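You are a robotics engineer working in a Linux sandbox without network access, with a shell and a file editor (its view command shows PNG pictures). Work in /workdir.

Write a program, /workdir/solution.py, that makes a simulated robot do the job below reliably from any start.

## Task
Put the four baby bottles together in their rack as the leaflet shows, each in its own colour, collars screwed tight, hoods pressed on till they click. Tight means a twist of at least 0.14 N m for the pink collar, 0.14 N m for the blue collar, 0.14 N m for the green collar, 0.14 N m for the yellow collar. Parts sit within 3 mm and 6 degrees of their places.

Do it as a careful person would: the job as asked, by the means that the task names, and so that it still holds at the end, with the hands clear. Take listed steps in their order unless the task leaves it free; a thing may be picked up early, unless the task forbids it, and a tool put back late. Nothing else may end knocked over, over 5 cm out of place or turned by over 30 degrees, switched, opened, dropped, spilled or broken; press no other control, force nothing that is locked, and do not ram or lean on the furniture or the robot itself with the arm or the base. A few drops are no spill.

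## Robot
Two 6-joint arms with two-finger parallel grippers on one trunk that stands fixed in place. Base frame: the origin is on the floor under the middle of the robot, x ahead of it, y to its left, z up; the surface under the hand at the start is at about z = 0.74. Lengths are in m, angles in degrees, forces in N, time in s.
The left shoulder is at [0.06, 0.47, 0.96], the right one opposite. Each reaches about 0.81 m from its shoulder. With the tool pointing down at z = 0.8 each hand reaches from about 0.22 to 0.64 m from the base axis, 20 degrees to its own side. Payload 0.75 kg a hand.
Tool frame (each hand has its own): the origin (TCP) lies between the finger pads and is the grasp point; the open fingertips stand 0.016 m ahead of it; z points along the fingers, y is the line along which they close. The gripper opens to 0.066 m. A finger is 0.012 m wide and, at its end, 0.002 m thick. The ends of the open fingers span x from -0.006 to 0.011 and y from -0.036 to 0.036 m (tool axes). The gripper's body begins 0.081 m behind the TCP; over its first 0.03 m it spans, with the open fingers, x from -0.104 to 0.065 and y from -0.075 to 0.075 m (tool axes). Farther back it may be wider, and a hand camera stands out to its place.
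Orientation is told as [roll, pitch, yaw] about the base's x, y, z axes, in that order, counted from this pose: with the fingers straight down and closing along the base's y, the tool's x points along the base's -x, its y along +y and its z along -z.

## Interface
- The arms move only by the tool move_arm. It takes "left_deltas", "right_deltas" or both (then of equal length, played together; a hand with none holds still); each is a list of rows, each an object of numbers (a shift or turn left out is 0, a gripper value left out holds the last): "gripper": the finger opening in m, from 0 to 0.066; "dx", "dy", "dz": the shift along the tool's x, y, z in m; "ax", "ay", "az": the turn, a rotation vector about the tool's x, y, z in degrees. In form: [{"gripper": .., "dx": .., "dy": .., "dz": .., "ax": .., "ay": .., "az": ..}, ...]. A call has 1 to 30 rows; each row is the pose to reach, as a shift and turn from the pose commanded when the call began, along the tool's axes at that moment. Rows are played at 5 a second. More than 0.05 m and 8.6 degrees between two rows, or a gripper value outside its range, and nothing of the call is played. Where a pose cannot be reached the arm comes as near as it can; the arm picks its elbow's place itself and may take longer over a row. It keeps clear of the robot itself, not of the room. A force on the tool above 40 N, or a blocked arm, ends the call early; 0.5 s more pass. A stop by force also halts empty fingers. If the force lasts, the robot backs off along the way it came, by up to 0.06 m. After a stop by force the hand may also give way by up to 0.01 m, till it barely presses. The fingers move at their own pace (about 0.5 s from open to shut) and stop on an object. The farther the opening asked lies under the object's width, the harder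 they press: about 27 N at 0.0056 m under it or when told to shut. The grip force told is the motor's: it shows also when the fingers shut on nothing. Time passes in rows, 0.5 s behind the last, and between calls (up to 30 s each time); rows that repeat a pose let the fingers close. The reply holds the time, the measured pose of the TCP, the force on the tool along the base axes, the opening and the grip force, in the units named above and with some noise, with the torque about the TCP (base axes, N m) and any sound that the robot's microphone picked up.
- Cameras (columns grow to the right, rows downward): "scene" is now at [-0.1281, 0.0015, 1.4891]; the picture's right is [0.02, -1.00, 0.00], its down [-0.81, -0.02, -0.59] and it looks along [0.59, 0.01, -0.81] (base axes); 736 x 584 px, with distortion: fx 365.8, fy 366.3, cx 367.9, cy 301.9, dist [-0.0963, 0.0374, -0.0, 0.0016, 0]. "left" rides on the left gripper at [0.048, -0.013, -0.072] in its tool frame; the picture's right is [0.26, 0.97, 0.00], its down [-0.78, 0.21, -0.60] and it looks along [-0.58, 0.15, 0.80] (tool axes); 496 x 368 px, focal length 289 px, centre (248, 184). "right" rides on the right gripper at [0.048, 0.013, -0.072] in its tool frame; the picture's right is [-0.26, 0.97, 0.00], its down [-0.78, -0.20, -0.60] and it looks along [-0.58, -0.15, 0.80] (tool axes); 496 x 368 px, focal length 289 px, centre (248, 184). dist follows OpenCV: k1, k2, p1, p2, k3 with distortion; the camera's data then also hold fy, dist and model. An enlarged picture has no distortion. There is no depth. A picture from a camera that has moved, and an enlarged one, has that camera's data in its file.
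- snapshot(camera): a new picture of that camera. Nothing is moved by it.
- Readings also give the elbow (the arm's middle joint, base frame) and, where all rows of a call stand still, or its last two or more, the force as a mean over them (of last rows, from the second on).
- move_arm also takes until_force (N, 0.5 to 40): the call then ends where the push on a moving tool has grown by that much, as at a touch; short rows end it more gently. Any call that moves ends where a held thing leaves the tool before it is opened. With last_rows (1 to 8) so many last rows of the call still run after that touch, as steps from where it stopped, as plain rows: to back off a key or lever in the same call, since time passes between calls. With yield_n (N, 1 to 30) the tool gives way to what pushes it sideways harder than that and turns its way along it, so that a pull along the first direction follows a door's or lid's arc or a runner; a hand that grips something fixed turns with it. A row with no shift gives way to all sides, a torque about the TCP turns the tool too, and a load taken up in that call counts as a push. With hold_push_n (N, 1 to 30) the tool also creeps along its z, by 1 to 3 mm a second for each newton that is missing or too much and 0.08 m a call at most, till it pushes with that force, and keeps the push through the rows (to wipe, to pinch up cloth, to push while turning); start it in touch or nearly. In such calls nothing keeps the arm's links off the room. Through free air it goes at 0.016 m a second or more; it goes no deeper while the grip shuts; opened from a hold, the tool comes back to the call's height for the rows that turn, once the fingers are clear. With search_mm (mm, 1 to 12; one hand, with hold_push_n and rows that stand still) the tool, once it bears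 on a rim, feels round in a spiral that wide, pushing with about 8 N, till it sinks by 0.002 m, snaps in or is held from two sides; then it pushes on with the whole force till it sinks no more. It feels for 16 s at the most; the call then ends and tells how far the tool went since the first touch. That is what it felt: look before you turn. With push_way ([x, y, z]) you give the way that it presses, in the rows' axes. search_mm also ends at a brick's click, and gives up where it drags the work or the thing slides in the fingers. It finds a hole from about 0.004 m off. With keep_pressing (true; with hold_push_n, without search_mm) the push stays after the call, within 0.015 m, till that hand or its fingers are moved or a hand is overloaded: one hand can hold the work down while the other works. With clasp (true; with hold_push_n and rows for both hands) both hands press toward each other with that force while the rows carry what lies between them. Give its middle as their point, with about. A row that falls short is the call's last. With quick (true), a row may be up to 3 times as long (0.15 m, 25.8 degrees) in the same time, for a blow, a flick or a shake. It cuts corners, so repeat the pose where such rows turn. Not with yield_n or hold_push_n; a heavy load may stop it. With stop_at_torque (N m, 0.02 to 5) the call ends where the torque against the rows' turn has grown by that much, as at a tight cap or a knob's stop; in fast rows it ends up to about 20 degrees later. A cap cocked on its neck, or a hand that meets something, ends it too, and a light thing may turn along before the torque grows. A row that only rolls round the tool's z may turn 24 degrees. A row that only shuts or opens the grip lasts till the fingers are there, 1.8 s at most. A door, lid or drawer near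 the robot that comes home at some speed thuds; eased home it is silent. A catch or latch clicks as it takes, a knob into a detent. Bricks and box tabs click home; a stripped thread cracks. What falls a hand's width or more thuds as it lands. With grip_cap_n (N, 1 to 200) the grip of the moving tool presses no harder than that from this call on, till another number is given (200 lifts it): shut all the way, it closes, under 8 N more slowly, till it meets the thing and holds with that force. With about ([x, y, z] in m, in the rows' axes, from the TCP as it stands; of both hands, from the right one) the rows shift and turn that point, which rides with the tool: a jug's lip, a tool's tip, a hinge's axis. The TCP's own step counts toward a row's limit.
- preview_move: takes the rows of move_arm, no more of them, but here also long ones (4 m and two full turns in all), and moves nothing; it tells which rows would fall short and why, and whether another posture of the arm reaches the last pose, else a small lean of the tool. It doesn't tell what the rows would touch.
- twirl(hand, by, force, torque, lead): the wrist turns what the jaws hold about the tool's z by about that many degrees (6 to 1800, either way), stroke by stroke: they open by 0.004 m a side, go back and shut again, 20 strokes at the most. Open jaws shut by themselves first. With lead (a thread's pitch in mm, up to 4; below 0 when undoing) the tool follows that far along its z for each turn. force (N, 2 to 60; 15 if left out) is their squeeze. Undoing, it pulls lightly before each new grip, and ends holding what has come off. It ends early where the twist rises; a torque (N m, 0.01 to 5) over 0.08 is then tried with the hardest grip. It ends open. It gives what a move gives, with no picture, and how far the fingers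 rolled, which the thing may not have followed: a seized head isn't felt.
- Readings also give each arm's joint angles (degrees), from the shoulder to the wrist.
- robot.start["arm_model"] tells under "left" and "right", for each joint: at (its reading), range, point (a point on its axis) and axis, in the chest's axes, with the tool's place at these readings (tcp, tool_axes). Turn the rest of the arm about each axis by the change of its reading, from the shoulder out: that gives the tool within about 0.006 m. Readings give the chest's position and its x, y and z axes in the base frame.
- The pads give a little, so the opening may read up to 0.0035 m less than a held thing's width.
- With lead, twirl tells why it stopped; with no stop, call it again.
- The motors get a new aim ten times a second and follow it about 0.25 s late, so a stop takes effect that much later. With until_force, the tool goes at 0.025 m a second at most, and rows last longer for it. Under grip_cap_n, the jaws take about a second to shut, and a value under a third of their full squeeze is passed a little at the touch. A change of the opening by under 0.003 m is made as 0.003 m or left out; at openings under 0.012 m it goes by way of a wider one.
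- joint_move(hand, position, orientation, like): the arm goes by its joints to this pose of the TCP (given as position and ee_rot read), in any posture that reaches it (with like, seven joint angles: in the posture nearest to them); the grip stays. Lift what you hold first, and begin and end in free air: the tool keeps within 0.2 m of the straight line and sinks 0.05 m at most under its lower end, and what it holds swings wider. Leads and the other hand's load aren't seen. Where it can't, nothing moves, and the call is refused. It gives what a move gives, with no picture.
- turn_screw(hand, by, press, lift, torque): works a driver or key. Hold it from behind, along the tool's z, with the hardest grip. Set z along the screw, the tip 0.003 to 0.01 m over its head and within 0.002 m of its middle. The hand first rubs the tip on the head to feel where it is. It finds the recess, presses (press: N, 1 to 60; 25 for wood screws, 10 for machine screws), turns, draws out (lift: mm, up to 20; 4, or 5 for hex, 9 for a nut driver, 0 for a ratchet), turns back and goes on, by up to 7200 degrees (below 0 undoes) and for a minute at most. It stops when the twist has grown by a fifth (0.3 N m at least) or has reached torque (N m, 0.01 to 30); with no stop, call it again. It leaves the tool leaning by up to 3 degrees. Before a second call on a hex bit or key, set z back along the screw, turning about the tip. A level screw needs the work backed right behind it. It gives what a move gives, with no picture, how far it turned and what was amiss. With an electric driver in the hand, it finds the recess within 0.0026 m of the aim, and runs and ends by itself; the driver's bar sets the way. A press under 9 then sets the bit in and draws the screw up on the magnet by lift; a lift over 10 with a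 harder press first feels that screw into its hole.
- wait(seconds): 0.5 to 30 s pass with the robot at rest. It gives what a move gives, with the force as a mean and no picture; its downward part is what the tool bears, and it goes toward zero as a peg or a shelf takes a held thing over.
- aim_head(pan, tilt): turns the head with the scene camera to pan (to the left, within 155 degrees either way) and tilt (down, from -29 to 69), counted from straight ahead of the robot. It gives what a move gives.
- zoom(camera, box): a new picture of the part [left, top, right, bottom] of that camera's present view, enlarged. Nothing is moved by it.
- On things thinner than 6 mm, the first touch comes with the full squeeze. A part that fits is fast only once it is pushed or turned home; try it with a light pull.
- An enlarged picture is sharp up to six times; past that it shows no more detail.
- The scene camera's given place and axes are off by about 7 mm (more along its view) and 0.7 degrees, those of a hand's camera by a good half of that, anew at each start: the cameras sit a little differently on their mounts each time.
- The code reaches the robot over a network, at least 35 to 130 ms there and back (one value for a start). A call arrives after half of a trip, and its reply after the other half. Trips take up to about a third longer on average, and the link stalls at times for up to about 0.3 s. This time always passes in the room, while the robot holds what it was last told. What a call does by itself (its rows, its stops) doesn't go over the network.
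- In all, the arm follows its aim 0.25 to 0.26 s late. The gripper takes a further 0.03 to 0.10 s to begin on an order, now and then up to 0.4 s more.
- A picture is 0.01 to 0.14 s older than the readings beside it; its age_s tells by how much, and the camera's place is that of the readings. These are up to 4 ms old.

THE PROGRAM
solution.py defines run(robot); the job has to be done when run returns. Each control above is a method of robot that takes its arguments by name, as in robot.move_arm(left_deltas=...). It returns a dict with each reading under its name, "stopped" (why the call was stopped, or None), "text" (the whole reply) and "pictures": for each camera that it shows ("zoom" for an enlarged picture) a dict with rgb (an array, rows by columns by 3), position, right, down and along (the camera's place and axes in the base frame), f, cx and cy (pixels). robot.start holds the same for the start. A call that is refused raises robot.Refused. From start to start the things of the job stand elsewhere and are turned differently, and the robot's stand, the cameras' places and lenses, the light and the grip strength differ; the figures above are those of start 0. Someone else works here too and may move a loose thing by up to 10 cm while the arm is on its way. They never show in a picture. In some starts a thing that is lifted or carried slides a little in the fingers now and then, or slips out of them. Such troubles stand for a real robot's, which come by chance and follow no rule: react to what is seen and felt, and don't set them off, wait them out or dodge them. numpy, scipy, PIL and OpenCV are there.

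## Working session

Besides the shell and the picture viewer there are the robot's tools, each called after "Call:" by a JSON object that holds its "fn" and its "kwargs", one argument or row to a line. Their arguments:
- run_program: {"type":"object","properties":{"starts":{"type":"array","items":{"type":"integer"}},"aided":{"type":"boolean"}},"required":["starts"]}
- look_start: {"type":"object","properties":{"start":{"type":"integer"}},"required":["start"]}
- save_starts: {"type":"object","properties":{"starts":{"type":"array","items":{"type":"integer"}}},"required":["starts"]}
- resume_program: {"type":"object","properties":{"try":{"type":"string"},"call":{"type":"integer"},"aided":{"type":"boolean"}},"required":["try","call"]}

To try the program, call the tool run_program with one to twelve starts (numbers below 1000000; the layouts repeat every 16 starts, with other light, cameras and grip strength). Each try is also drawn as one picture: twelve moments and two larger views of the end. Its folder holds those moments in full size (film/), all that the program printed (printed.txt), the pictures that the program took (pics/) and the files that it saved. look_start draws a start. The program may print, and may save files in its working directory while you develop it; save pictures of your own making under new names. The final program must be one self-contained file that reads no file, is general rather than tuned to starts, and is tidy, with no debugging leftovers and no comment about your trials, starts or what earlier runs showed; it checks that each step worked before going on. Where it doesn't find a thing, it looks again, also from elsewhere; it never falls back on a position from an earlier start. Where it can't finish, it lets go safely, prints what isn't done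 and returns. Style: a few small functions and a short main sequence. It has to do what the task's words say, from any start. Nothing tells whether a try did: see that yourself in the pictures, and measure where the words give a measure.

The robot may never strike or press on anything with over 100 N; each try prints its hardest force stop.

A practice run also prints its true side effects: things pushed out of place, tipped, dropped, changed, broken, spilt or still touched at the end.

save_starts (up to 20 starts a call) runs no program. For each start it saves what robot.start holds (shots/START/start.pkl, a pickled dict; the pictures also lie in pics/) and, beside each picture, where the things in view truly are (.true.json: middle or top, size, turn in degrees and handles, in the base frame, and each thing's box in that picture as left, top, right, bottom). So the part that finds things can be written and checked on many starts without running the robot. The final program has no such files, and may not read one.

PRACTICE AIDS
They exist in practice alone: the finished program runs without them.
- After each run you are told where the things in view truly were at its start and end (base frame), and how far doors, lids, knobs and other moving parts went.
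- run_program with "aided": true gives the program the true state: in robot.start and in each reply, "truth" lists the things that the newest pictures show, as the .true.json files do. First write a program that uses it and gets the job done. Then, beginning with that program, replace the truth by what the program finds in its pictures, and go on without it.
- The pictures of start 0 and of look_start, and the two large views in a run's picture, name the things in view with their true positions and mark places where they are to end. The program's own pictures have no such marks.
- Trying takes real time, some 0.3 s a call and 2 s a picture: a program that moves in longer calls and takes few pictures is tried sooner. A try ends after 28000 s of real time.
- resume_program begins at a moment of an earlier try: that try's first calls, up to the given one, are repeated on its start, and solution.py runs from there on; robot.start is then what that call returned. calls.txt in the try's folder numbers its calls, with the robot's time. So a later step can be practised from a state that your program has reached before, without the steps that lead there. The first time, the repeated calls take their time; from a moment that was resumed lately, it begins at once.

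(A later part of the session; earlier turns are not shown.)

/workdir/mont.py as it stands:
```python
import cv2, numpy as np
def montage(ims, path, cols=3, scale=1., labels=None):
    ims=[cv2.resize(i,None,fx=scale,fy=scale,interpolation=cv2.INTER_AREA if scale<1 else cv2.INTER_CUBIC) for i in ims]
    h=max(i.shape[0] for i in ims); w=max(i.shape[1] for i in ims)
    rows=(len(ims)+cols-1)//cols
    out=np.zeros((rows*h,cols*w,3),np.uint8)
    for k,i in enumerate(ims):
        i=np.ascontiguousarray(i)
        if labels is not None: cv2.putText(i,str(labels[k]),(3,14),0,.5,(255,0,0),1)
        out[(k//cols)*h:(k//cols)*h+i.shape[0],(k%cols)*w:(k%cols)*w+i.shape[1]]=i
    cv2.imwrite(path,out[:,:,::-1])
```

```bash
cd /workdir && cat src/g_bench* src/z_main*
```

```text
# ---------------------------------------------------------------- what stands where

class Bench:
    """The loose parts, the vent holders, and for each colour the stack that has grown on its ring."""

    def __init__(self, rig):
        self.rig, self.loose, self.holders, self.stacks = rig, [], [], {}
        self.edge, self.askew, self.decoys, self.origin, self.done = 0.2, [], [], None, set()

    def carrier(self):
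        return next((arm for arm in self.rig.arms if arm.held), None)

    def find(self, kind, colours):
        """The loose parts of this kind that fit one of these stacks; those that sit askew on a stack come first."""
        return [part for part in self.askew or self.loose if part.kind == kind and part.colour in (kind, *colours)]

    def replace(self, part, found):
        self.loose, self.askew = ([found if other is part else other for other in parts if found or other is not part]
                                  for parts in (self.loose, self.askew))

    def things(self, *but):
        return [t for t in self.loose + self.holders + sum(self.stacks.values(), []) if not any(t is b for b in but)]

    @property
    def span(self):
        return self.edge, self.edge + 0.42

    @property
    def rack(self):
        """The pose of the rack's middle, at the rings' foot."""
        feet = np.array([stack[0].pose.p for stack in self.stacks.values()])
        spokes = (feet - feet.mean(0)) @ [1, 1j, 0]
        return Pose(feet.mean(0), turn(UP * np.angle(-(spokes ** 4).sum(), deg=True) / 4))

    def place_rack(self, pose):
        rack = self.rack
        for colour, stack in self.stacks.items():
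            foot = pose.out(np.sign(rack.into(stack[0].pose.p)) * [0.045, 0.045, 0])
            self.stacks[colour] = [part.shifted(foot - stack[0].pose.p) for part in stack]

    def wall(self, part):
        """The x behind which the leaflet may stand."""
        return max(self.edge + 0.35, part.middle[0] + 0.035)

    def go(self, arm, goal, opening=None):
        park(self.rig.other(arm), self.things())
        travel(arm, goal, self.things(), opening)

    def overview(self):
        for arm in self.rig.arms:
            park(arm, self.things())
        return [self.rig.look(np.array([0.48, y, 0.77]), 0.48) for y in (0.03, 0.36, -0.35)]

    def find_rack(self):
        for _ in range(3):
            view = self.overview()[0]
            rings = find_parts([view], ALL_PARTS[:4], [], (0.25, 0.75))
            if len(rings) == 4 and all(abs(norm(r.middle - np.mean([r.middle for r in rings], 0)) - 0.0636) < 0.008 for r in rings):
                self.stacks = {ring.colour: [ring] for ring in rings}
                return view
        raise Trouble('the rack is not to be seen')

    def follow_rack(self, view):
        """Finds the stacks again if they no longer stand where they stood."""
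        parts = sum(self.stacks.values(), [])
        if len(parts) == 4:
            self.find_rack()
        elif seek(view, parts, 0.004)[1] < 0.5:
            shift = seek(view, parts, 0.11)[0]
            for colour, stack in self.stacks.items():
                stack = [part.shifted(shift) for part in stack]
                shift_more = seek(view, stack, 0.02)[0]
                self.stacks[colour] = [part.shifted(shift_more) for part in stack]
            self.askew = []
        self.place_rack(self.rack)

    def survey(self):
        views, wanted = self.overview(), list(ALL_PARTS)
        self.follow_rack(views[0])
        known = sum(self.stacks.values(), self.askew)
        for part in known + [arm.held for arm in self.rig.arms if arm.held]:
            wanted.remove((part.kind, part.colour))
        self.loose = find_parts(views, wanted, known + self.decoys, self.span) + self.askew
        self.holders = [holder for view in views[::2] for holder in find_holders(view, self.span)]
        note('survey', views, self.things(), len(self.loose), 'of', len(wanted), len(self.holders))
        return views


def sightings(view, marks, radius, hiders=()):
    """Where the marks' middles lie in the camera's axes: (index, place, weight matrix) for each clear one."""
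    shown = [mark for mark in marks if view.shows(view.pixel(mark.middle), 0)]
    shift = seek(view, shown, radius, hiders)[0] if shown else np.zeros(3)
    marks, found = [mark.shifted(shift) for mark in marks], []
    for index, mark in enumerate(marks):
        if view.shows(view.pixel(mark.middle), 5):
            others = [*hiders, *(m for m in marks if m is not mark)]
            shift, score = seek(view, [mark], 0.002 + radius / 4, others)
            part, share, information = fit([view], mark.shifted(shift), [10, 10, 10, 0.01, 0.01], others)
            if score > 0.45 and share > 0.55:
                noise = np.linalg.inv(information[:3, :3]) * 4 + dict(bottle=1.5, hood=0.8).get(part.kind, 0.3) ** 2 * np.eye(3)
                found.append((index, view.pose.into(part.middle), np.linalg.cholesky(np.linalg.inv(noise)).T @ view.pose.R))
    return found


def fingertips(arm, views):
    """The upper corners of the open fingers: where they are on the tool, and where its camera shows them."""
    lens, grey, found = views[0].seen_from(arm.eye()), np.sort([view.rgb.max(2) for view in views], 0)[-2].astype(np.uint8), []
    for side in (-1, 1):
        corner = TIP_CORNERS[0] + [0, side * OPEN / 2, 0]
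        pixel, *along_edges = lens.pixel(corner + np.array([[0, 0, 0], [-0.01, 0, 0], [0.002, side * 0.004, -0.01]]))
        left, top = (pixel - 35).astype(int)
        dark = cv2.threshold(grey[top:top + 70, left:left + 70], 0, 1, cv2.THRESH_BINARY_INV + cv2.THRESH_OTSU)[1]
        _, labels, boxes, _ = cv2.connectedComponentsWithStats(dark)
        points = np.argwhere(labels == 1 + boxes[1:, 4].argmax())[:, ::-1] + [left, top]
        found.append((corner, points[np.argsort(points @ unit(pixel - along_edges).sum(0))[-2:]].mean(0)))
    return lens, *map(np.array, zip(*found))


def adjust(rig, marks, seen, tips):
    """Finds the errors of the arms and the head, and the marks' places, that explain all sightings."""
    guess = np.r_[rig.left.errors, rig.right.errors, rig.errors, np.ravel([mark.middle * 1000 for mark in marks])]
    spread = np.r_[Arm.SPREAD, Arm.SPREAD, 5, 5, 8, 0.5, 0.5, 0.5]
    levels = 1000 * np.array([stances(mark.kind, True)[0][1] for mark in marks])
    leeway = np.array([0.5 if mark.kind == 'ring' else 2 for mark in marks])

    def misses(x):
        errors, middles = {rig.left: x[:14], rig.right: x[14:28]}, x[34:].reshape(-1, 3)
        out = [x[:34] / spread, (middles[:, 2] - levels) / leeway, (x[34:] - guess[34:]) / 30]
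        for view, found in seen:
            arm = view.arm
            eye = arm.real(view.q, errors[arm])[0] @ arm.eye(errors[arm]) if arm else rig.eye(x[28:34])
            out += [weight @ (eye.into(middles[i] / 1000) - place) * 1000 for i, place, weight in found]
        for arm, (lens, corners, pixels) in tips.items():
            out += list((lens.seen_from(arm.eye(errors[arm])).pixel(corners) - pixels) / 0.3)
        return np.concatenate(out)

    x = guess
    for _ in range(3):
        r = misses(x)
        x = x + robust_step(np.array([misses(x + 0.01 * e) - r for e in np.eye(len(x))]).T / 0.01, r)
    rig.left.errors, rig.right.errors, rig.errors = x[:14], x[14:28], x[28:34]
    note('adjust', None, None, [len(f) for _, f in seen], np.percentile(abs(misses(x)[34 + 4 * len(marks):]), [50, 90, 100]), x[28:34], misses(x)[-8:] * 0.3)
    return [mark.shifted(middle / 1000 - mark.middle) for mark, middle in zip(marks, x[34:].reshape(-1, 3))]


def calibrate(bench):
    """Looks at the parts from many poses, to learn how far the arms' and cameras' readings are off."""
    rig, views = bench.rig, bench.survey()
    rings = [stack[0] for stack in bench.stacks.values()]
    marks = rings + [part for part in bench.loose if part.kind != 'vent' and part.pose.lean < 1]
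    seen = [(view, sightings(view, marks, 0.003)) for view in views]
    rack, tips = bench.rack.p, {}
    for arm in rig.arms:
        own = np.mean([mark.middle for mark in marks if (mark.middle[1] - rack[1]) * arm.shoulder[1] > 0], 0)
        for count, (point, reach, z, tilt, roll) in enumerate((
                (rack, 0.52, 0.95, 0, 0), (rack, 0.58, 0.9, 15, 0), (rack, 0.54, 0.91, 0, 80), (rack, 0.54, 0.91, 0, -80),
                (own, 0.5, 0.94, 0, -90), (own, 0.42, 0.94, 0, 0), (own, 0.5, 0.94, 0, 90), (own, 0.44, 0.93, 25, 0))):
            way = (point - arm.shoulder) * [1, 1, 0]
            point = arm.shoulder * [1, 1, 0] + unit(way) * min(norm(way), reach) + UP * z
            bench.go(arm, arm.facing(np.minimum(point, [bench.edge + 0.26, 9, 9]), tilt, roll=roll), OPEN)
            view = arm.look()
            seen.append((view, sightings(view, marks, 0.06 if count < 2 else 0.03)))
            note('cal', view, marks, len(seen[-1][1]))
            if count == 7:
                tips[arm] = fingertips(arm, [view for view, _ in seen[-8:]])
            if count in (0, 1, 3, 7):
                marks = adjust(rig, marks, seen, tips)
        if sum(len(found) > 0 for view, found in seen if view.arm is arm) < 5:
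            raise Trouble(f'the {arm.side} hand\'s camera makes out too few parts')


def look_round(bench):
    """Finds the rack, the table's edge and the parts, before and after the calibration."""
    rig = bench.rig
    rig.call('aim_head', pan=0, tilt=48)
    rig.head = rig.robot.snapshot(camera='scene')['pictures']['scene']
    for step in (calibrate, Bench.survey):
        view = bench.find_rack()
        middles = np.array([stack[0].middle for stack in bench.stacks.values()])
        bench.edge = table_edge(view, (middles[:, 0].min() - 0.055, middles[:, 1].mean()))
        step(bench)
    bench.edge = max(bench.edge, min(part.middle[0] for part in bench.loose) - 0.1)


# ---------------------------------------------------------------- the job

ORDER = ('ring', 'bottle', 'vent', 'teat', 'collar', 'hood')
FASTEN = dict(collar=screw, hood=press)


def unfastened(bench, colour):
    top = bench.stacks[colour][-1]
    return top.kind in FASTEN and str(top) not in bench.done


def search(bench, kind, colours):
    """Looks for a missing part: on the stacks, and with the hands' cameras all over the table."""
    bench.decoys = []
    for colour in colours:
        seat = seat_of(bench, kind, colour).p
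        arm = min(bench.rig.arms, key=lambda arm: norm(arm.shoulder - seat))
        bench.go(arm, arm.within_reach(arm.facing(seat + UP * (SHAPES[kind].height + 0.04), 10)))
        if check_seat(bench, arm, kind, colour) or bench.askew:
            return
    for arm, (x, y) in itertools.product(bench.rig.arms, ((0.2, 0.05), (0.1, 0.22), (0.2, 0.35), (0.1, 0.5))):
        bench.go(arm, arm.within_reach(arm.facing(np.array([bench.edge + x, np.sign(arm.shoulder[1]) * y, 1.0]), -10)), OPEN)
        bench.loose += find_parts([arm.look()], {(kind, kind if kind in TINTS else c) for c in colours}, bench.things(), bench.span)
        note('search', arm.view, bench.things())
        if bench.find(kind, colours):
            return
    raise Trouble(f'no {kind} is to be seen')


def next_move(bench, kind):
    """Does the next thing for this step of the leaflet. Gives False if there is nothing left."""
    for colour in COLOURS:
        if bench.stacks[colour][-1].kind == kind and unfastened(bench, colour):
            FASTEN[kind](bench, colour)
            return True
    colours = [c for c in COLOURS if len(bench.stacks[c]) == ORDER.index(kind) and not unfastened(bench, c)]
    if colours:
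        if bench.carrier() or bench.find(kind, colours):
            arm = bench.carrier() or take(bench, bench.find(kind, colours), colours)
            put(bench, arm if held_from_above(arm) else hand_over(bench, arm, colours), colours)
        else:
            search(bench, kind, colours)
    return bool(colours)


def recover(bench, give_up):
    """Frees the hands after a trouble and looks anew; a part that is still held is set down only on giving up."""
    for arm in bench.rig.arms:
        if not arm.held and not arm.parked:
            let_go(arm, 0.02)
        elif arm.held and give_up:
            set_down(bench, arm)
    bench.survey()


def persist(bench, work, troubles):
    """Repeats the work as long as it says there is more, through up to this many troubles."""
    in_a_row = 0
    while troubles and in_a_row < 6:
        try:
            if in_a_row and bench.stacks:
                recover(bench, in_a_row % 2 == 0)
            if not work(bench):
                return True
            in_a_row = 0
        except (Trouble, bench.rig.robot.Refused) as trouble:
            print(f'Trouble: {trouble}.')
            troubles, in_a_row = troubles - 1, in_a_row + 1
    return False


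def run(robot):
    bench = Bench(Rig(robot))
    if persist(bench, look_round, 3):
        persist(bench, draw_rack, 4)
        for kind in ORDER[1:]:
            persist(bench, lambda bench: next_move(bench, kind), 14)
            persist(bench, lambda bench: recover(bench, True), 3)
    for colour in COLOURS:
        stack = bench.stacks.get(colour, [None])
        lacks = [f'{stack[-1].kind} not fastened'] * (len(stack) > 1 and unfastened(bench, colour))
        lacks += [f'no {kind}' for kind in ORDER[len(stack):]]
        print(f'{colour}: ' + ('not done: ' + ', '.join(lacks) if lacks else 'done'))
```

```bash
cd /workdir && cat src/h_handle*
```

```text
# ---------------------------------------------------------------- picking up

SEATS = dict(bottle=-0.0005, vent=0.0553, teat=0.045, collar=-0.0078, hood=0.0145)  # above the foot of the part below


def seat_of(bench, kind, colour):
    return Pose(bench.stacks[colour][-1].pose.p + UP * SEATS[kind])


def put_costs(bench, arm, kind, colour, tool):
    poses = all_round(seat_of(bench, kind, colour), tool)
    return poses, pose_costs(arm, poses, spread_for(FROM_ABOVE[kind]), bench.things(*bench.stacks[colour]))


def upright_plans(bench, arm, parts, colours):
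    """Plans that take a standing part from above and put it in place with the same grasp."""
    kind = parts[0].kind
    grip = FROM_ABOVE[kind]
    for tilt in range(0, 46, 5):
        tool = tool_on(grip.height, tilt)
        puts = {colour: put_costs(bench, arm, kind, colour, tool)[1].min() for colour in colours}
        for part in parts:
            colour = min((c for c in colours if part.colour in (c, kind)), key=puts.get)
            poses = all_round(part.pose, tool)
            costs = pose_costs(arm, poses, spread_for(grip), bench.things(part), bench.wall(part))
            costs += puts[colour] + 0.12 * abs(tilt - 12)
            yield from (Plan(cost, arm, part, grip, pose, colour) for cost, pose in zip(costs, poses))


def fallen_plans(bench, arm, parts):
    """Plans that take a part from any side, to hand it over."""
    for part in parts:
        for grip, least, most in FROM_ANY_SIDE[part.kind]:
            poses = [pose for tilt in range(least, most + 1, 10) for sign in (1, -1)
                     for pose in all_round(part.pose, tool_on(grip.height, sign * tilt, False)) if pose.lean > 130]
            if poses:
                costs = pose_costs(arm, poses, spread_for(grip), bench.things(part), bench.wall(part))
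                yield from (Plan(cost + 20 + 0.1 * (180 - pose.lean) + 15 * abs(pose.R[2, 1]), arm, part, grip, pose, None)
                            for cost, pose in zip(costs, poses))


def best_plan(bench, parts, colours):
    plans = []
    for arm in bench.rig.arms:
        near = [part for part in parts if norm(part.middle - arm.shoulder) < 0.8]
        standing = [part for part in near if part.pose.lean < 35]
        plans += upright_plans(bench, arm, standing, colours) if standing else []
        plans += fallen_plans(bench, arm, [part for part in near if part.pose.lean >= 35])
    for plan in sorted(plans, key=lambda plan: plan.cost)[:60]:
        if plan.cost < np.inf and plan.arm.posture(plan.grasp) is not None:
            return plan
    raise Trouble(f'there is no way to take the {parts[0]}')


def examine(bench, plan):
    """Looks at the part from above its grasp, and gives it as it is found there."""
    arm, part = plan.arm, plan.part
    top = max(part.columns()[:, 3].max(), FLOOR + 0.065)
    bench.go(arm, viewpoint(arm, plan.grasp.shifted(UP * (top + 0.02 - plan.grasp.out(TIP_CORNERS)[:, 2].min())), part), OPEN)
    view, others = arm.look(), bench.things(part)
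    pixels = view.pixel(part.bulk + np.array(list(itertools.product(np.arange(-0.03, 0.03, 0.0025), repeat=2))) @ np.eye(3)[:2])
    shift, score = seek(view, [part], 0.012, others)
    options = [(part.shifted(shift), score, 0)]
    if part.kind == 'vent' and part.middle[2] < 0.8 or part.pose.lean > 35:
        options += [guess[:3] for guess in guesses(view, part.kind, part.colour, pixels, part.kind == 'vent', others)]
    fits = [fit([view], found, [5, 5, 2.5, 8, 4] if found.pose.lean > 1 else [5, 5, 2, 0.1, 0.1], others)[:2] + (score,)
            for found, score, _ in options]
    found, share, score = max(fits, key=lambda f: f[1] + f[2])
    note('examine', view, found, ' '.join(f'({f[0].pose.lean:.0f} {f[0].pose.p[2]:.3f} {f[1]:.2f} {f[2]:.2f})' for f in fits), (found.middle - part.middle) * 1000)
    if score < 0.45 or share < 0.4:
        bench.replace(part, None)
        bench.decoys.append(part)
        raise Trouble(f'the {part} is not where it was')
    bench.replace(part, found)
    return found


def take_hold(arm, part, grip, grasp, back, others=()):
    """Comes in to the grasp from this far back, with a last look on the way; shuts the fingers and checks the width."""
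    arm.move(grasp.shifted(back))
    arm.grip(spread_for(grip), grip_cap_n=200)
    found, share, _ = fit([arm.look()], part, [1.5, 1.5, 1, 0.3, 0.3], others)
    note('last', arm.view, found, round(share, 2), (found.bulk - part.bulk) * 1000, arm.width)
    if share < 0.25:
        raise Trouble(f'the {part} is no longer there')
    grasp = grasp.shifted(found.bulk - part.bulk)
    arm.settle(grasp.shifted(back), 0.0015, 3)
    arm.move(grasp, step=0.008)
    arm.settle(grasp, 0.0015, 2)
    note('at', None, None, (arm.pose.p - grasp.p) * 1000, arm.force)
    arm.grip(0, grip_cap_n=grip.force)
    if not -0.0055 - 0.002 * (part.kind in SQUASH) < arm.width - grip.width < (-0.0015 if part.kind in SQUASH else 0.005):
        width = arm.width
        arm.grip(spread_for(grip))
        arm.move(grasp.shifted(back), step=0.01)
        raise Trouble(f'the fingers shut to {width} m, not well on the {part}')
    held = arm.pose.inv() @ found.pose
    held = held @ Pose([0, 0, 0], turn(UP * (heading(held.R[1]) - 90)))
    held = held.shifted([0, -held.out(UP * grip.height)[1], 0])
    arm.held, arm.held_width = Part(part.kind, part.colour, held, SQUASH.get(part.kind, 1.)), arm.width


def held_from_above(arm):
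    return arm.held.pose.axis[2] < -0.6


def check_hold(arm, others):
    """Looks how the part sits in the fingers, as it may have slid."""
    view, part = arm.look(), arm.load
    found, share, _ = fit([view], part, [1, 0.4, 1, 0.3, 0.4], others, axes=part.pose.R)
    slid = part.shifted(seek(view, [part], 0.012, others, part.pose.R.T[::2])[0])
    slid, better, _ = fit([view], slid, [3, 0.6, 4, 0.6, 5], others, (7, 5, 3, 2, 1.5, 1.5), part, part.pose.R)
    note('hold', view, found, round(share, 2), part.pose.R.T @ (found.pose.p - part.pose.p) * 1000, round(better, 2), part.pose.R.T @ (slid.pose.p - part.pose.p) * 1000, turn_of(slid.pose.R @ part.pose.R.T) @ part.pose.R, arm.width)
    arm.held = part.at(arm.pose.inv() @ (slid if better > share + 0.1 else found).pose)
    return view


def take(bench, parts, colours):
    """Picks up the handiest of the parts. Gives the arm that holds it."""
    plan = best_plan(bench, parts, colours)
    for _ in range(3):
        before = plan
        part = examine(bench, plan)
        plan = best_plan(bench, [part], colours)
        note('plan', None, part, plan.arm.side, round(plan.cost, 1), round(180 - plan.grasp.lean), plan.grip.width, plan.colour)
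        if plan.arm is before.arm and norm(plan.grasp.p - before.grasp.p) < 0.012 and norm(turn_of(plan.grasp.R @ before.grasp.R.T)) < 35:
            break
    arm, grip, grasp = plan.arm, plan.grip, plan.grasp
    clear = max(part.shape.height - grip.height, 0) + 0.008
    back = part.pose.axis * clear if plan.colour else -grasp.axis * 0.03
    if plan.arm is not before.arm or norm(turn_of(grasp.R @ arm.pose.R.T)) > 35:
        bench.go(arm, grasp.shifted(back + UP * 0.02))
    elif arm.pose.p[2] > grasp.p[2] + back[2] + 0.02:
        arm.move(arm.within_reach(grasp.shifted(back * [1, 1, 0] + UP * (arm.pose.p[2] - grasp.p[2]))))
    take_hold(arm, part, grip, grasp, back, bench.things(part))
    bench.replace(part, None)
    bench.origin = part.pose
    if part.in_holder:
        bench.holders.append(Part('holder', None, Pose([*part.pose.p[:2], FLOOR])))
    arm.move(arm.within_reach(arm.pose.shifted(UP * 0.05)), step=0.012)
    check_hold(arm, bench.things())
    return arm


def meeting(bench, giver, taker, colours):
    """Poses of both hands in free air in which the taker gets the part from above its top."""
    kind, options = giver.held.kind, []
    grip, mine = FROM_ABOVE[kind], giver.held.pose.inv()
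    giver_points = cKDTree(mine.out(gripper_points(giver, giver.width)))
    frames = [Pose([0.36, 0, 1.0], turn([-np.sign(taker.shoulder[1]) * lean, 0, 0])) for lean in (0, 25, 50, 75, 100)]
    for tilt in (10, 20, 30, -20, -30):
        tool = tool_on(grip.height, tilt)
        put = min(put_costs(bench, taker, kind, c, tool)[1].min() for c in colours if giver.held.colour in (c, kind))
        points = np.vstack([tool.out(gripper_points(taker, opening)) for opening in (grip.width, spread_for(grip))])
        room = np.array([giver_points.query(spin.out(points))[0].min() for spin in SPINS])
        bodies = np.array([giver_points.query(spin.out(points[points[:, 2] > points[:, 2].min() + 0.05]))[0].min() for spin in SPINS])
        tight = np.maximum(0.01 - room, 0) * 2000 + np.maximum(0.035 - bodies, 0) * 600 + put + 0.1 * abs(tilt - 15)
        for frame in frames:
            gives, takes = all_round(frame, mine), all_round(frame, tool)
            a, b = (pose_costs(arm, poses, 0.03, [], lift=0) + [12 * (1 + pose.axis[2]) + 8 * pose.axis[1] * np.sign(arm.shoulder[1])
                                                               for pose in poses] for arm, poses in ((giver, gives), (taker, takes)))
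            options += [(a[i] + b[j] + tight[j - i], gives[i], takes[j], (SPINS[j - i] @ tool))
                        for i in range(len(SPINS)) for j in range(len(SPINS))]
    for cost, give, get, tool in sorted(options, key=lambda option: option[0])[:200]:
        if cost < np.inf and giver.posture(give) is not None and taker.posture(get) is not None:
            note('meeting', None, giver.held, round(cost, 1), giver.posture(give), taker.posture(get))
            return give, tool
    raise Trouble(f'the hands cannot pass the {giver.held}')


def hand_over(bench, giver, colours):
    """Passes a part that was picked up lying to the other hand. Gives that arm."""
    taker, grip = bench.rig.other(giver), FROM_ABOVE[giver.held.kind]
    give, tool = meeting(bench, giver, taker, colours)
    bench.go(giver, give)
    check_hold(giver, [])
    part = giver.load
    back = part.pose.axis * (part.shape.height - grip.height + 0.012)
    travel(taker, (part.pose @ tool).shifted(back + part.pose.axis * 0.07), bench.things(), OPEN)
    views = []
    for extra in (0.03, 0):
        taker.move((part.pose @ tool).shifted(back + part.pose.axis * extra), step=0.015)
        views.append(taker.look())
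        shift, score = seek(views[-1], [part], 0.012, (), part.pose.R.T[:2])
        part, share, _ = fit(views, part.shifted(shift), [5, 5, 5, 5, 5])
        note('offered', views[-1], part, round(share, 2), (part.pose.p - giver.load.pose.p) * 1000, turn_of(part.pose.R @ giver.load.pose.R.T))
    if share < 0.4:
        raise Trouble(f'the {taker.side} hand does not make out the {part}')
    take_hold(taker, part, grip, part.pose @ tool, back)
    giver.held = None
    giver.grip(min(giver.width + 0.014, OPEN))
    giver.move(giver.pose.shifted(-giver.pose.axis * 0.06), step=0.012)
    away = np.sign(giver.shoulder[1]) * np.array([0, 0.1, 0])
    giver.move(giver.within_reach(giver.pose.shifted(away)))
    park(giver, bench.things())
    check_hold(taker, [])
    return taker


# ---------------------------------------------------------------- putting in place

def locate(bench, view, colour, others=()):
    """Puts the rack's place right from a picture, and then that of one stack's top part."""
    bench.place_rack(bench.rack.shifted(UP * (RING_FOOT - bench.rack.p[2])))
    rack, marks = bench.rack, [part for stack in bench.stacks.values() for part in stack[:-1][:1] + stack[-1:]]
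    found = sightings(view, marks, 0.014, [*bench.things(*marks), *others])
    if len(found) < 2 and not any(marks[i] is bench.stacks[colour][-1] for i, _, _ in found):
        note('locate', view, marks, 'lost')
        raise Trouble('the rack is not where it was')
    J, r = [np.diag([0.1, 0.1, 0.4, 0.5])], [np.zeros(4)]
    for i, place, weight in found:
        J.append(weight @ view.pose.R.T @ np.c_[np.eye(3), np.radians(np.cross(UP, marks[i].middle - rack.p)) * 1000])
        r.append(weight @ (view.pose.into(marks[i].middle) - place) * 1000)
    *shift, yaw = robust_step(np.vstack(J), np.concatenate(r))
    bench.place_rack(rack.turned(turn(UP * yaw), rack.p).shifted(np.array(shift) / 1000))
    top = bench.stacks[colour][-1]
    leeway = 0.3 if top.kind in ('ring', 'bottle') else 1.5
    found_top, share, _ = fit([view], top, [leeway, leeway, 0.5, 0.1, 0.1], [*bench.things(top), *others])
    note('locate', view, found_top, [marks[i].kind[0] for i, _, _ in found], np.array([*shift, yaw]), round(share, 2), (found_top.pose.p - top.pose.p) * 1000)
    if share > 0.4 and leeway > 1:
        bench.stacks[colour][-1] = top.shifted((found_top.pose.p - top.pose.p) * [1, 1, 0])


def side_view(arm, pose, target):
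    """A pose near this one from which the target shows past the fingers and what they hold."""
    def worth(option):
        eye = option @ arm.eye()
        points = target.outline(eye.p, [arm.held.at(option @ arm.held.pose)])[0]
        shown = arm.view.sees(arm.view.seen_from(eye).pixel(points)[None]).sum() if len(points) else 0
        return shown / (len(target.outline(eye.p)[0]) + 1) - 2.5 * norm(option.p - pose.p)
    return max((viewpoint(arm, pose.shifted(pose.R @ [x, y, 0] * [1, 1, 0]), target)
                for x in (0, 0.03, 0.06) for y in (-0.07, -0.05, -0.03, 0, 0.03, 0.05, 0.07)), key=worth)


def put(bench, arm, colours):
    """Sets the held part on the stack where it belongs."""
    kind = arm.held.kind

    def aim(colour):
        poses, costs = put_costs(bench, arm, kind, colour, arm.held.pose.inv())
        return (*cheapest(arm, poses, costs + [0.5 * (norm(turn_of(p.R @ arm.pose.R.T)) > 10) for p in poses]), colour)

    cost, pose, colour = min((aim(c) for c in colours if arm.held.colour in (c, kind)), key=lambda a: a[0])
    if pose is None:
        raise Trouble(f'the {arm.held} cannot be brought to its place')
    seat = seat_of(bench, kind, colour)
    clear = max(part.columns()[:, 3].max() for part in bench.stacks[colour]) - seat.p[2] + 0.006
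    top = max(thing.columns()[:, 3].max() for thing in bench.things() if norm((thing.middle - seat.p)[:2]) < 0.25)
    bench.go(arm, side_view(arm, pose.shifted(UP * (top + 0.015 - seat.p[2])), bench.stacks[colour][-1]))
    view = check_hold(arm, bench.things())
    locate(bench, view, colour, [arm.load])
    seat, pose = seat_of(bench, kind, colour), aim(colour)[1]
    if pose is None:
        raise Trouble(f'the {arm.held} cannot be brought to its place')
    arm.move(arm.within_reach(pose.shifted(UP * (arm.pose.p[2] - pose.p[2]))), pose.shifted(UP * clear), step=0.02)
    arm.settle(pose.shifted(UP * clear), 0.0008, 4, arm.held.pose.p)
    note('above', None, None, (arm.load.pose.p - seat.p) * 1000)
    lower(arm, pose, seat, clear)
    let_go(arm, max(SHAPES[kind].height - FROM_ABOVE[kind].height, 0.02) + 0.015)
    if not check_seat(bench, arm, kind, colour):
        raise Trouble(f'the {kind} does not sit on the {colour} stack')


def lower(arm, pose, seat, clear):
    """Lowers the held part till it bears; if it hangs on a rim, rocks it in."""
    arm.move(pose, step=0.005)
    arm.move(pose, pose, push=3)
    note('down', arm.look(), arm.load, (arm.load.pose.p - seat.p) * 1000, arm.force)
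    for radius in (0.002, 0.004):
        if arm.load.pose.p[2] - seat.p[2] > 0.004:
            arm.move(*[pose.shifted(spin.out(np.array([radius, 0, 0]))) for spin in SPINS[::2]], pose, push=2)
            note('rocked', None, arm.load, (arm.load.pose.p - seat.p) * 1000, arm.force)
    if arm.load.pose.p[2] - seat.p[2] > 0.005:
        arm.move(pose.shifted(UP * clear), step=0.01)
        raise Trouble(f'the {arm.held} does not go down')


def let_go(arm, rise, opening=None):
    pose = arm.pose
    arm.move(pose, pose)
    arm.held = None
    arm.grip(opening or min(arm.width + 0.014, OPEN))
    arm.move(arm.within_reach(pose.shifted(UP * rise)), step=0.012)


def set_down(bench, arm):
    """Sets the held part down where it was taken, or else behind the rack."""
    spots = [bench.origin.p, bench.rack.p + [0.135, np.sign(arm.shoulder[1]) * 0.04, 0]]
    places = [Pose([*spot[:2], FLOOR + 0.002]) for spot in spots] if held_from_above(arm) else [bench.origin]
    for place in places[-1:] if bench.origin.p[2] > FLOOR + 0.005 else places:
        poses = all_round(place, arm.held.pose.inv())
        cost, pose = cheapest(arm, poses, pose_costs(arm, poses, arm.width + 0.014, bench.things()))
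        if cost < 60:
            bench.go(arm, pose.shifted(UP * 0.06))
            arm.move(pose, step=0.008)
            return let_go(arm, 0.06)
    raise Trouble(f'there is no place to set the {arm.held} down')


def leaning(part):
    """The ways a part may sit askew."""
    pivot = part.bulk if part.kind == 'vent' else part.pose.p
    return [part.at(part.pose.turned(turn(spin.R[:, 0] * lean), pivot).shifted(UP * lean * 0.00012))
            for lean in dict(vent=(10, 20), teat=(13, 26), collar=(10,)).get(part.kind, ()) for spin in SPINS[::2]]


def check_seat(bench, arm, kind, colour):
    """Looks whether such a part sits well on the stack; in doubt, from a second side. One that sits askew counts as loose."""
    part, others, views = Part(kind, kind if kind in TINTS else colour, seat_of(bench, kind, colour)), bench.things(), []
    pose = arm.pose.shifted(UP * 0.01)
    for yaw in (0, 50 * np.sign(arm.shoulder[1])):
        arm.move(viewpoint(arm, pose.turned(turn(UP * yaw), pose.p), part), grip=OPEN)
        views.append(arm.look())
        shift = seek(views[0], [part], 0.003, others)[0]
        seated, share, _ = fit(views, part.shifted(shift), [2, 2, 1.5] + [1.5 if leaning(part) else 0.1] * 2, others, prior=part)
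        options = sorted(((option, *seek(views[0], [option], 0.003, others)) for option in leaning(part)), key=lambda o: -o[2])
        found, most = max([(seated, share + 0.1)] + [fit(views, option.shifted(shift), [3, 3, 3, 5, 5], others)[:2]
                                                     for option, shift, _ in options[:2]], key=lambda f: f[1])
        well = found.pose.lean < 7 and norm(found.bulk - part.bulk) < 0.006
        note('seat', views[-1], found, round(share, 2), round(most, 2), (found.bulk - part.bulk) * 1000, round(found.pose.lean, 1))
        if well and most > 0.7:
            break
    if well and most > 0.4:
        bench.stacks[colour].append(part)
    elif most > 0.5:
        bench.askew.append(found)
    return well and most > 0.4
```

```bash
cd /workdir && cat src/i_work*; cat t15.py; cat dev.py; cat ed.py; cat show.py
```

```text
# ---------------------------------------------------------------- drawing the rack within reach

WALL = Grip(0.007, 0.006, 20)


def rack_goal(bench):
    """A place near the table's edge, as near to the robot's middle as the trays leave room for."""
    rack, ys = bench.rack.p, np.array([part.middle[1] for part in bench.loose])
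    right, left = ys[ys < rack[1]].max(initial=-1) + 0.15, ys[ys > rack[1]].min(initial=1) - 0.15
    return Pose([bench.edge + 0.085, np.clip(0, right, left) if right < left else (right + left) / 2, rack[2]])


def pinch_plan(bench, goal):
    """The arm, a ring's colour, and a pinch on that ring's wall by which the rack can be drawn to the goal."""
    shift, options = goal @ bench.rack.inv(), []
    for arm, (colour, (ring,)), tilt in itertools.product(bench.rig.arms, bench.stacks.items(), range(0, 56, 5)):
        grasps = [grasp for side in (-1, 1) for grasp in all_round(ring.pose, tool_on(WALL.height, tilt).shifted([0, side * 0.029, 0]))]
        costs = pose_costs(arm, grasps, spread_for(WALL), bench.things(ring))
        costs += pose_costs(arm, [shift @ grasp for grasp in grasps], spread_for(WALL), bench.loose)
        options += [(cost + 0.15 * abs(tilt - 10), arm, colour, grasp) for cost, grasp in zip(costs, grasps) if cost < np.inf]
    for _, arm, colour, grasp in sorted(options, key=lambda option: option[0])[:100]:
        first, last = arm.posture(grasp), arm.posture(shift @ grasp)
        if first is not None and last is not None and abs(last - first).max() < 120:
            return arm, colour, bench.rack.inv() @ grasp
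    raise Trouble('the rack is out of reach')


def draw_rack(bench):
    """Slides the empty rack to where both hands reach all of its rings."""
    for _ in range(4):
        goal = rack_goal(bench)
        note('rack', None, None, bench.rack.p, heading(bench.rack.R[:, 0]), goal.p, bench.edge)
        if norm(goal.p - bench.rack.p) < 0.018:
            return
        arm, colour, tool = pinch_plan(bench, goal)
        bench.go(arm, viewpoint(arm, (bench.rack @ tool).shifted(UP * 0.09), bench.stacks[colour][0]), OPEN)
        locate(bench, arm.look(), colour)
        rack, ring = bench.rack, bench.stacks[colour][0]
        arm.move(arm.within_reach((rack @ tool).shifted(UP * 0.07)))
        take_hold(arm, ring, WALL, rack @ tool, UP * 0.022, bench.things(ring))
        arm.held = None
        arm.move(*[Pose(rack.p + share * (goal.p - rack.p) * [1, 1, 0], turn(turn_of(rack.R) * (1 - share))) @ tool
                   for share in np.linspace(0.1, 1, 10)], step=0.008)
        note('drawn', None, None, arm.side, round(180 - tool.lean), (arm.pose.p - (goal @ tool).p) * 1000, arm.force, arm.held_width, arm.width)
        let_go(arm, 0.04)
        bench.survey()


# ---------------------------------------------------------------- screwing and pressing

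LEDGE = 0.0135  # the step of a collar above its foot: the fingertips bear on it, and later the hood
THREAD = 0.0055  # how far a collar goes down till it seats
PITCH = 0.004
TIGHT = 0.2  # N m as read, which leaves a margin for the reading's friction and noise


def bearing(height, tilt):
    """The tool's pose in a part's axes in which its fingertips bear on a face at this height."""
    tool = tool_on(height, tilt)
    tip = tool.out(np.array([PAD[0] + min(tilt, 10) * 0.0004, 0, 0.016]))
    return tool.shifted(-tip * [1, 1, 0])


def stroke_plan(bench, colour):
    """The arm, the tool's pose on the collar, and the angles of the longest stroke round the bottle."""
    stack, options = bench.stacks[colour], []
    for arm, tilt in itertools.product(bench.rig.arms, range(0, 31, 5)):
        tool, middle = bearing(LEDGE, tilt), heading(stack[-1].pose.p - arm.shoulder)
        for half in range(120, 19, -10):
            angles = middle + np.arange(half, -half - 1, -5)
            poses = [Pose(stack[-1].pose.p, turn(UP * angle)) @ tool for angle in angles[::2]]
            if max(map(arm.stretch, poses)) < 0.588:
                cost = pose_costs(arm, poses, 0.05, bench.things(*stack), lift=0).max()
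                if cost < 20 and all(arm.posture(pose) is not None for pose in (poses[0], poses[-1])):
                    options.append((300 / half + 0.4 * tilt + 0.3 * cost, arm, tool, angles))
                    break
    if not options:
        raise Trouble(f'the {stack[-1]} is out of reach')
    return min(options, key=lambda option: option[0])[1:]


def grip_collar(arm, pose):
    """Sets the fingertips on the collar's step and grips what stands above it."""
    for _ in range(3):
        arm.move(pose.shifted(UP * 0.009))
        arm.grip(0.0505, grip_cap_n=200)
        arm.settle(pose.shifted(UP * 0.009), 0.001, 3)
        arm.move(pose, step=0.005)
        arm.move(pose, push=3)
        arm.grip(0, grip_cap_n=200)
        note('ledge', None, None, (arm.pose.p - pose.p) * 1000, arm.width, arm.force)
        if 0.04 < arm.width < 0.047:
            return
        arm.grip(0.056)
    raise Trouble('the fingers do not find the collar\'s step')


def stroke(arm, poses, push):
    """Turns the collar through the poses, pressing the bottle into its ring so that it does not turn along.
    Gives the number of poses passed and the twist at the end."""
    arm.move(poses[0], push=push / 2)
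    arm.move(poses[0], push=push)
    for first in range(1, len(poses), 8):
        reply = arm.move(*poses[first:first + 8], push=push, stop_at_torque=0.25)
        note('turn', None, None, first, push, (arm.pose.p - poses[first:first + 8][-1].p) * 1000, round(arm.twist, 2), arm.force, arm.width, reply['stopped'])
        if reply['stopped'] or -arm.twist > TIGHT + 0.05:
            break
    return min(first + 8, len(poses)) - 1, -arm.twist


def screw(bench, colour):
    """Screws a collar down, stroke by stroke, till it is tight."""
    arm, tool, angles = stroke_plan(bench, colour)
    hover = Pose(bench.stacks[colour][-1].pose.p + UP * 0.06, turn(UP * angles.mean())) @ tool
    bench.go(arm, viewpoint(arm, hover, bench.stacks[colour][-1]), OPEN)
    locate(bench, arm.look(), colour)
    *_, teat, collar = bench.stacks[colour]
    seated = np.r_[collar.pose.p[:2], teat.pose.p[2] + SEATS['collar'] - THREAD]
    note('strokes', None, collar, arm.side, round(180 - tool.lean), len(angles) * 5 - 5)
    arm.move(hover)
    turned, foot = 0, collar.pose.p[2]
    while turned < 1300:
        heights = np.maximum(foot - np.arange(len(angles)) * PITCH / 72, seated[2])
        poses = [Pose([*seated[:2], z], turn(UP * angle)) @ tool for z, angle in zip(heights, angles)]
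        arm.move(*[pose.shifted(UP * 0.011) for pose in poses[len(poses) // 2 if not turned else passed::-4]])
        grip_collar(arm, poses[0])
        passed, twist = stroke(arm, poses, 12 if turned + 5 * len(angles) < 400 else 24 if turned < 800 else 30)
        turned, foot = turned + 5 * passed, heights[passed]
        above = (arm.pose @ tool.inv()).p[2] - seated[2]
        note('stroke', None, None, turned, round(above * 1000, 1), round(twist, 2))
        let_go(arm, 0.009, 0.054)
        if twist > TIGHT and above < 0.0025:
            bench.stacks[colour][-1] = collar.at(Pose(seated))
            bench.done.add(str(collar))
            return
    raise Trouble(f'the {collar} does not get tight')


def press(bench, colour):
    """Presses a hood down with the fingertips till it clicks."""
    rig, stack, options = bench.rig, bench.stacks[colour], []
    for arm, tilt in itertools.product(rig.arms, range(0, 41, 5)):
        poses = all_round(stack[-1].pose, bearing(stack[-1].shape.height, tilt))
        cost, pose = cheapest(arm, poses, pose_costs(arm, poses, 0.016, bench.things(*stack)))
        options.append((cost + 0.4 * tilt - 2 * (not arm.parked), arm, pose))
    _, arm, pose = min(options, key=lambda option: option[0])
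    if pose is None:
        raise Trouble(f'the {stack[-1]} is out of reach')
    foot = stack[-1].pose.p
    bench.go(arm, viewpoint(arm, pose.shifted(UP * 0.03), stack[-1]), OPEN)
    locate(bench, arm.look(), colour)
    pose, clicks = pose.shifted(bench.stacks[colour][-1].pose.p - foot), rig.clicks
    arm.move(pose.shifted(UP * 0.01))
    arm.grip(0.016, grip_cap_n=200)
    arm.settle(pose.shifted(UP * 0.01), 0.0015, 3)
    arm.move(pose, step=0.005)
    for push in (6, 12, 18, 24, 29, 33):
        stopped = arm.move(pose, pose, push=push)['stopped']
        note('press', None, None, arm.side, round(180 - pose.lean), push, (arm.pose.p - pose.p) * 1000, arm.force, rig.clicks - clicks, stopped)
        if stopped or rig.clicks > clicks:
            break
    arm.move(pose, pose.shifted(UP * 0.03), step=0.01)
    if rig.clicks == clicks:
        raise Trouble(f'the {stack[-1]} does not click')
    bench.done.add(str(stack[-1]))
from dev import *
import time
# offline: survey, fingertips, locate, on run 018
D=run_data('018_start13'); b=bench_of(D,490); V=[shot_view(D['shots'][i]) for i in (154,155,156)]
known=sum(b.stacks.values(),[]); wanted=list(ALL_PARTS)
for p in known: wanted.remove((p.kind,p.colour))
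print([(str(p),p.middle,round(p.pose.lean)) for p in find_parts(V,wanted,known,b.span) if p.kind=='teat'])
for run in ('018_start0','018_start5','018_start13','018_start10'):
    D=run_data(run); b=bench_of(D,min(D['states']))
    for arm in b.rig.arms:
        lens,c,px=fingertips(arm,[shot_view(s) for s in D['shots'] if s['tag']=='cal' and s['side']==arm.side])
        from scipy.optimize import least_squares
        r=least_squares(lambda d:(lens.pixel(c+d/1000)-px).ravel(),np.zeros(3)); print(run,arm.side,r.x,r.fun)
D=run_data('018_start10'); calls=sorted(D['states'])
import re
for line in open('runs/018_start10/log.txt'):
    m=re.match(r'\d+s c(\d+) #(\d+) locate (.*)',line)
    if m and int(m[2]) in (64,75,83,91,117,141):
        c=max(k for k in calls if k<int(m[1])); b=bench_of(D,c); b.place_rack(b.rack); v=shot_view(D['shots'][int(m[2])]); held=shot_view(D['shots'][int(m[2])-1]).parts
        col=min(b.stacks,key=lambda k:norm((b.stacks[k][0].middle-v.parts[0].middle)[:2])); t=time.time(); locate(b,v,col,held)
        T=min(v.truth,key=lambda t:norm(np.array(t['centre'])-v.parts[0].middle)); print((b.stacks[col][-1].middle-T['centre'])*1000,'was',(v.parts[0].middle-T['centre'])*1000,round(time.time()-t,1))
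import glob, pickle, json, sys
def note(tag, view, part, *info): print('  ', tag, part if not isinstance(part, list) else '', *info)
exec('\n'.join(open(f).read() for f in sorted(glob.glob('/workdir/src/*.py'))), globals())
from mont import montage
np.set_printoptions(precision=2,suppress=True,linewidth=170)
def unplain(t): return t and Part(t[0], t[1], Pose(t[2], t[3]), *t[4:])
def loadpic(path):
    p=json.load(open(path[:-4]+'.json')); p['rgb']=cv2.imread(path)[:,:,::-1].copy(); return p
def draw(view, parts, scale=1, col=(255,0,0), im=None, gap=.002):
    if im is None: im = cv2.resize(view.rgb.astype(np.uint8), None, fx=scale, fy=scale, interpolation=cv2.INTER_CUBIC)
    for s in parts:
        for u in view.pixel(s.outline(view.pose.p,[o for o in parts if o is not s],gap)[0]):
            if np.abs(u).max() < 1e4: cv2.circle(im, tuple(int(a) for a in np.round(((u + .5) * scale - .5) * 16)), 12, col, -1, cv2.LINE_AA, 4)
    return im
def truth_parts(T):
    out=[]
    for t in T:
        n=t['name'].split(); kind={'tube':'vent'}.get(n[-1],n[-1]); col=n[0] if n[0] in COLOURS else kind
        if kind=='rack':
            R=turn([0,0,t['yaw']+90])
            out+=[Part('ring',c,Pose(np.r_[t['centre'][:2],.769-SHAPES['ring'].height]+R@[a*.045,b*.045,0])) for c,a,b in (('pink',1,1),('blue',1,-1),('green',-1,1),('yellow',-1,-1))]
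        elif t['tilt']==0: out.append(Part(kind,col,Pose(np.r_[t['centre'][:2],t['foot_top_z'][0]])))
    return out
def shot_view(s):
    if 'jpg' in s: s=dict(s,rgb=cv2.imdecode(s['jpg'],1))
    v=View(s,Pose(s['p'],s['R'])); v.tag=s['tag']; v.tool=s['tool'] and Pose(*s['tool']); v.side=s['side']; v.width=s.get('width'); v.q=s.get('q'); v.parts=[unplain(p) for p in s.get('parts',[])]; v.truth=s.get('truth'); return v
def run_data(name):
    D=pickle.load(open(glob.glob(f'/workdir/runs/{name}*/data.pkl')[0] if name[-1]=='_' else f'/workdir/runs/{name}/data.pkl','rb')); return D
def bench_of(D, call):
    class R: start=D['start']
    rig=Rig(R); bench=Bench(rig); S=D['states'][call]
    rig.errors, rig.head = S['errors'], D['head']
    for a, s in zip(rig.arms, S['arms']): a.__dict__.update(s); a.held = unplain(s['held']); a.q=a.aim.copy()
    bench.loose, bench.holders, bench.askew = ([unplain(p) for p in S[k]] for k in ('loose', 'holders', 'askew'))
    bench.stacks = {c: [unplain(p) for p in s] for c, s in S['stacks'].items()}; bench.edge, bench.done = S['edge'], S['done']
    return bench
def sub(f,a,b):
    f='src/'+f if not f.startswith(('dbg','dev')) else f
    import glob
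    f=glob.glob(f+'*')[0]
    s=open(f).read(); assert s.count(a)>=1,(f,a); open(f,'w').write(s.replace(a,b,1))
def redef(f,name,text):
    """replace a top-level def (or method if name starts with spaces)"""
    import glob,re
    f=glob.glob('src/'+f+'*')[0]; s=open(f).read()
    ind=name[:len(name)-len(name.lstrip())]; a=s.index('\n'+ind+'def '+name.strip()+'(')+1
    m=re.search(r'\n\n+(?=(?:'+ind+r')?[^\s])' if ind else r'\n\n\n(?=[^\s])',s[a:]); b=a+m.start() if m else len(s.rstrip('\n'))
    open(f,'w').write(s[:a]+text.strip('\n')+s[b:])
"""show.py RUN 3,5-8,tag cols width [crop]: montage of noted views with outlines -> v/a.png"""
from dev import *
D=run_data(sys.argv[1]); ids=[]
for p in sys.argv[2].split(','):
    if p[0].isdigit(): a=p.split('-'); ids+=range(int(a[0]),int(a[-1])+1)
    else: ids+=[i for i,s in enumerate(D['shots']) if s['tag']==p]
w=int(sys.argv[4]) if len(sys.argv)>4 else 400; ims=[]
for i in ids:
    v=shot_view(D['shots'][i])
    if len(sys.argv)>5 and len(v.parts)==1:
        c=v.pixel(v.parts[0].middle); h=int(v.scale(v.parts[0].middle)*float(sys.argv[5])/2); s=w/(2*h)
        im=draw(v,v.parts,s); M=np.float32([[1,0,w/2-c[0]*s],[0,1,w*3/8-c[1]*s]]); ims.append(cv2.warpAffine(im,M,(w,w*3//4)))
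    else: ims.append(cv2.resize(draw(v,v.parts,w/v.size[0],gap=.003),(w,w*3//4)))
montage(ims,'v/a.png',int(sys.argv[3]) if len(sys.argv)>3 else 4,labels=[f'{i} {D["shots"][i]["tag"]}' for i in ids])
```

```bash
cd /workdir && python3 show.py 018_start13 154 1 1100 && grep -n "Trouble\|slip\|left the" runs/018_start13/log.txt | head -20
```

```text
31:Trouble: the fingers shut to 0.0007 m, not on the rack.
95:Trouble: the fingers shut to 0.0359 m, not on the vent.
111:Trouble: the fingers shut to 0.0359 m, not on the vent.
138:   ! move_arm [] stopped in row 4 (right hand): the held thing left the tool; the commanded pose is now the measured one
139:Trouble: the teat slipped out.
156:   ! move_arm ['heard: thud'] stopped in row 16 (right hand): the held thing left the tool; the commanded pose is now the measured one
157:Trouble: the teat slipped out.
179:Trouble: the teat sits askew.
195:Trouble: the teat is not where it was.
199:Trouble: the teat is not where it was.
203:Trouble: the teat is not where it was.
207:Trouble: the teat is not where it was.
211:Trouble: the teat is not where it was.
215:Trouble: the teat is not where it was.
219:Trouble: the teat is not where it was.
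227:Trouble: the teat is not where it was.
232:Trouble: the teat is not where it was.
241:Trouble: the teat is not where it was.
246:Trouble: the teat is not where it was.
255:Trouble: the teat is not where it was.
```

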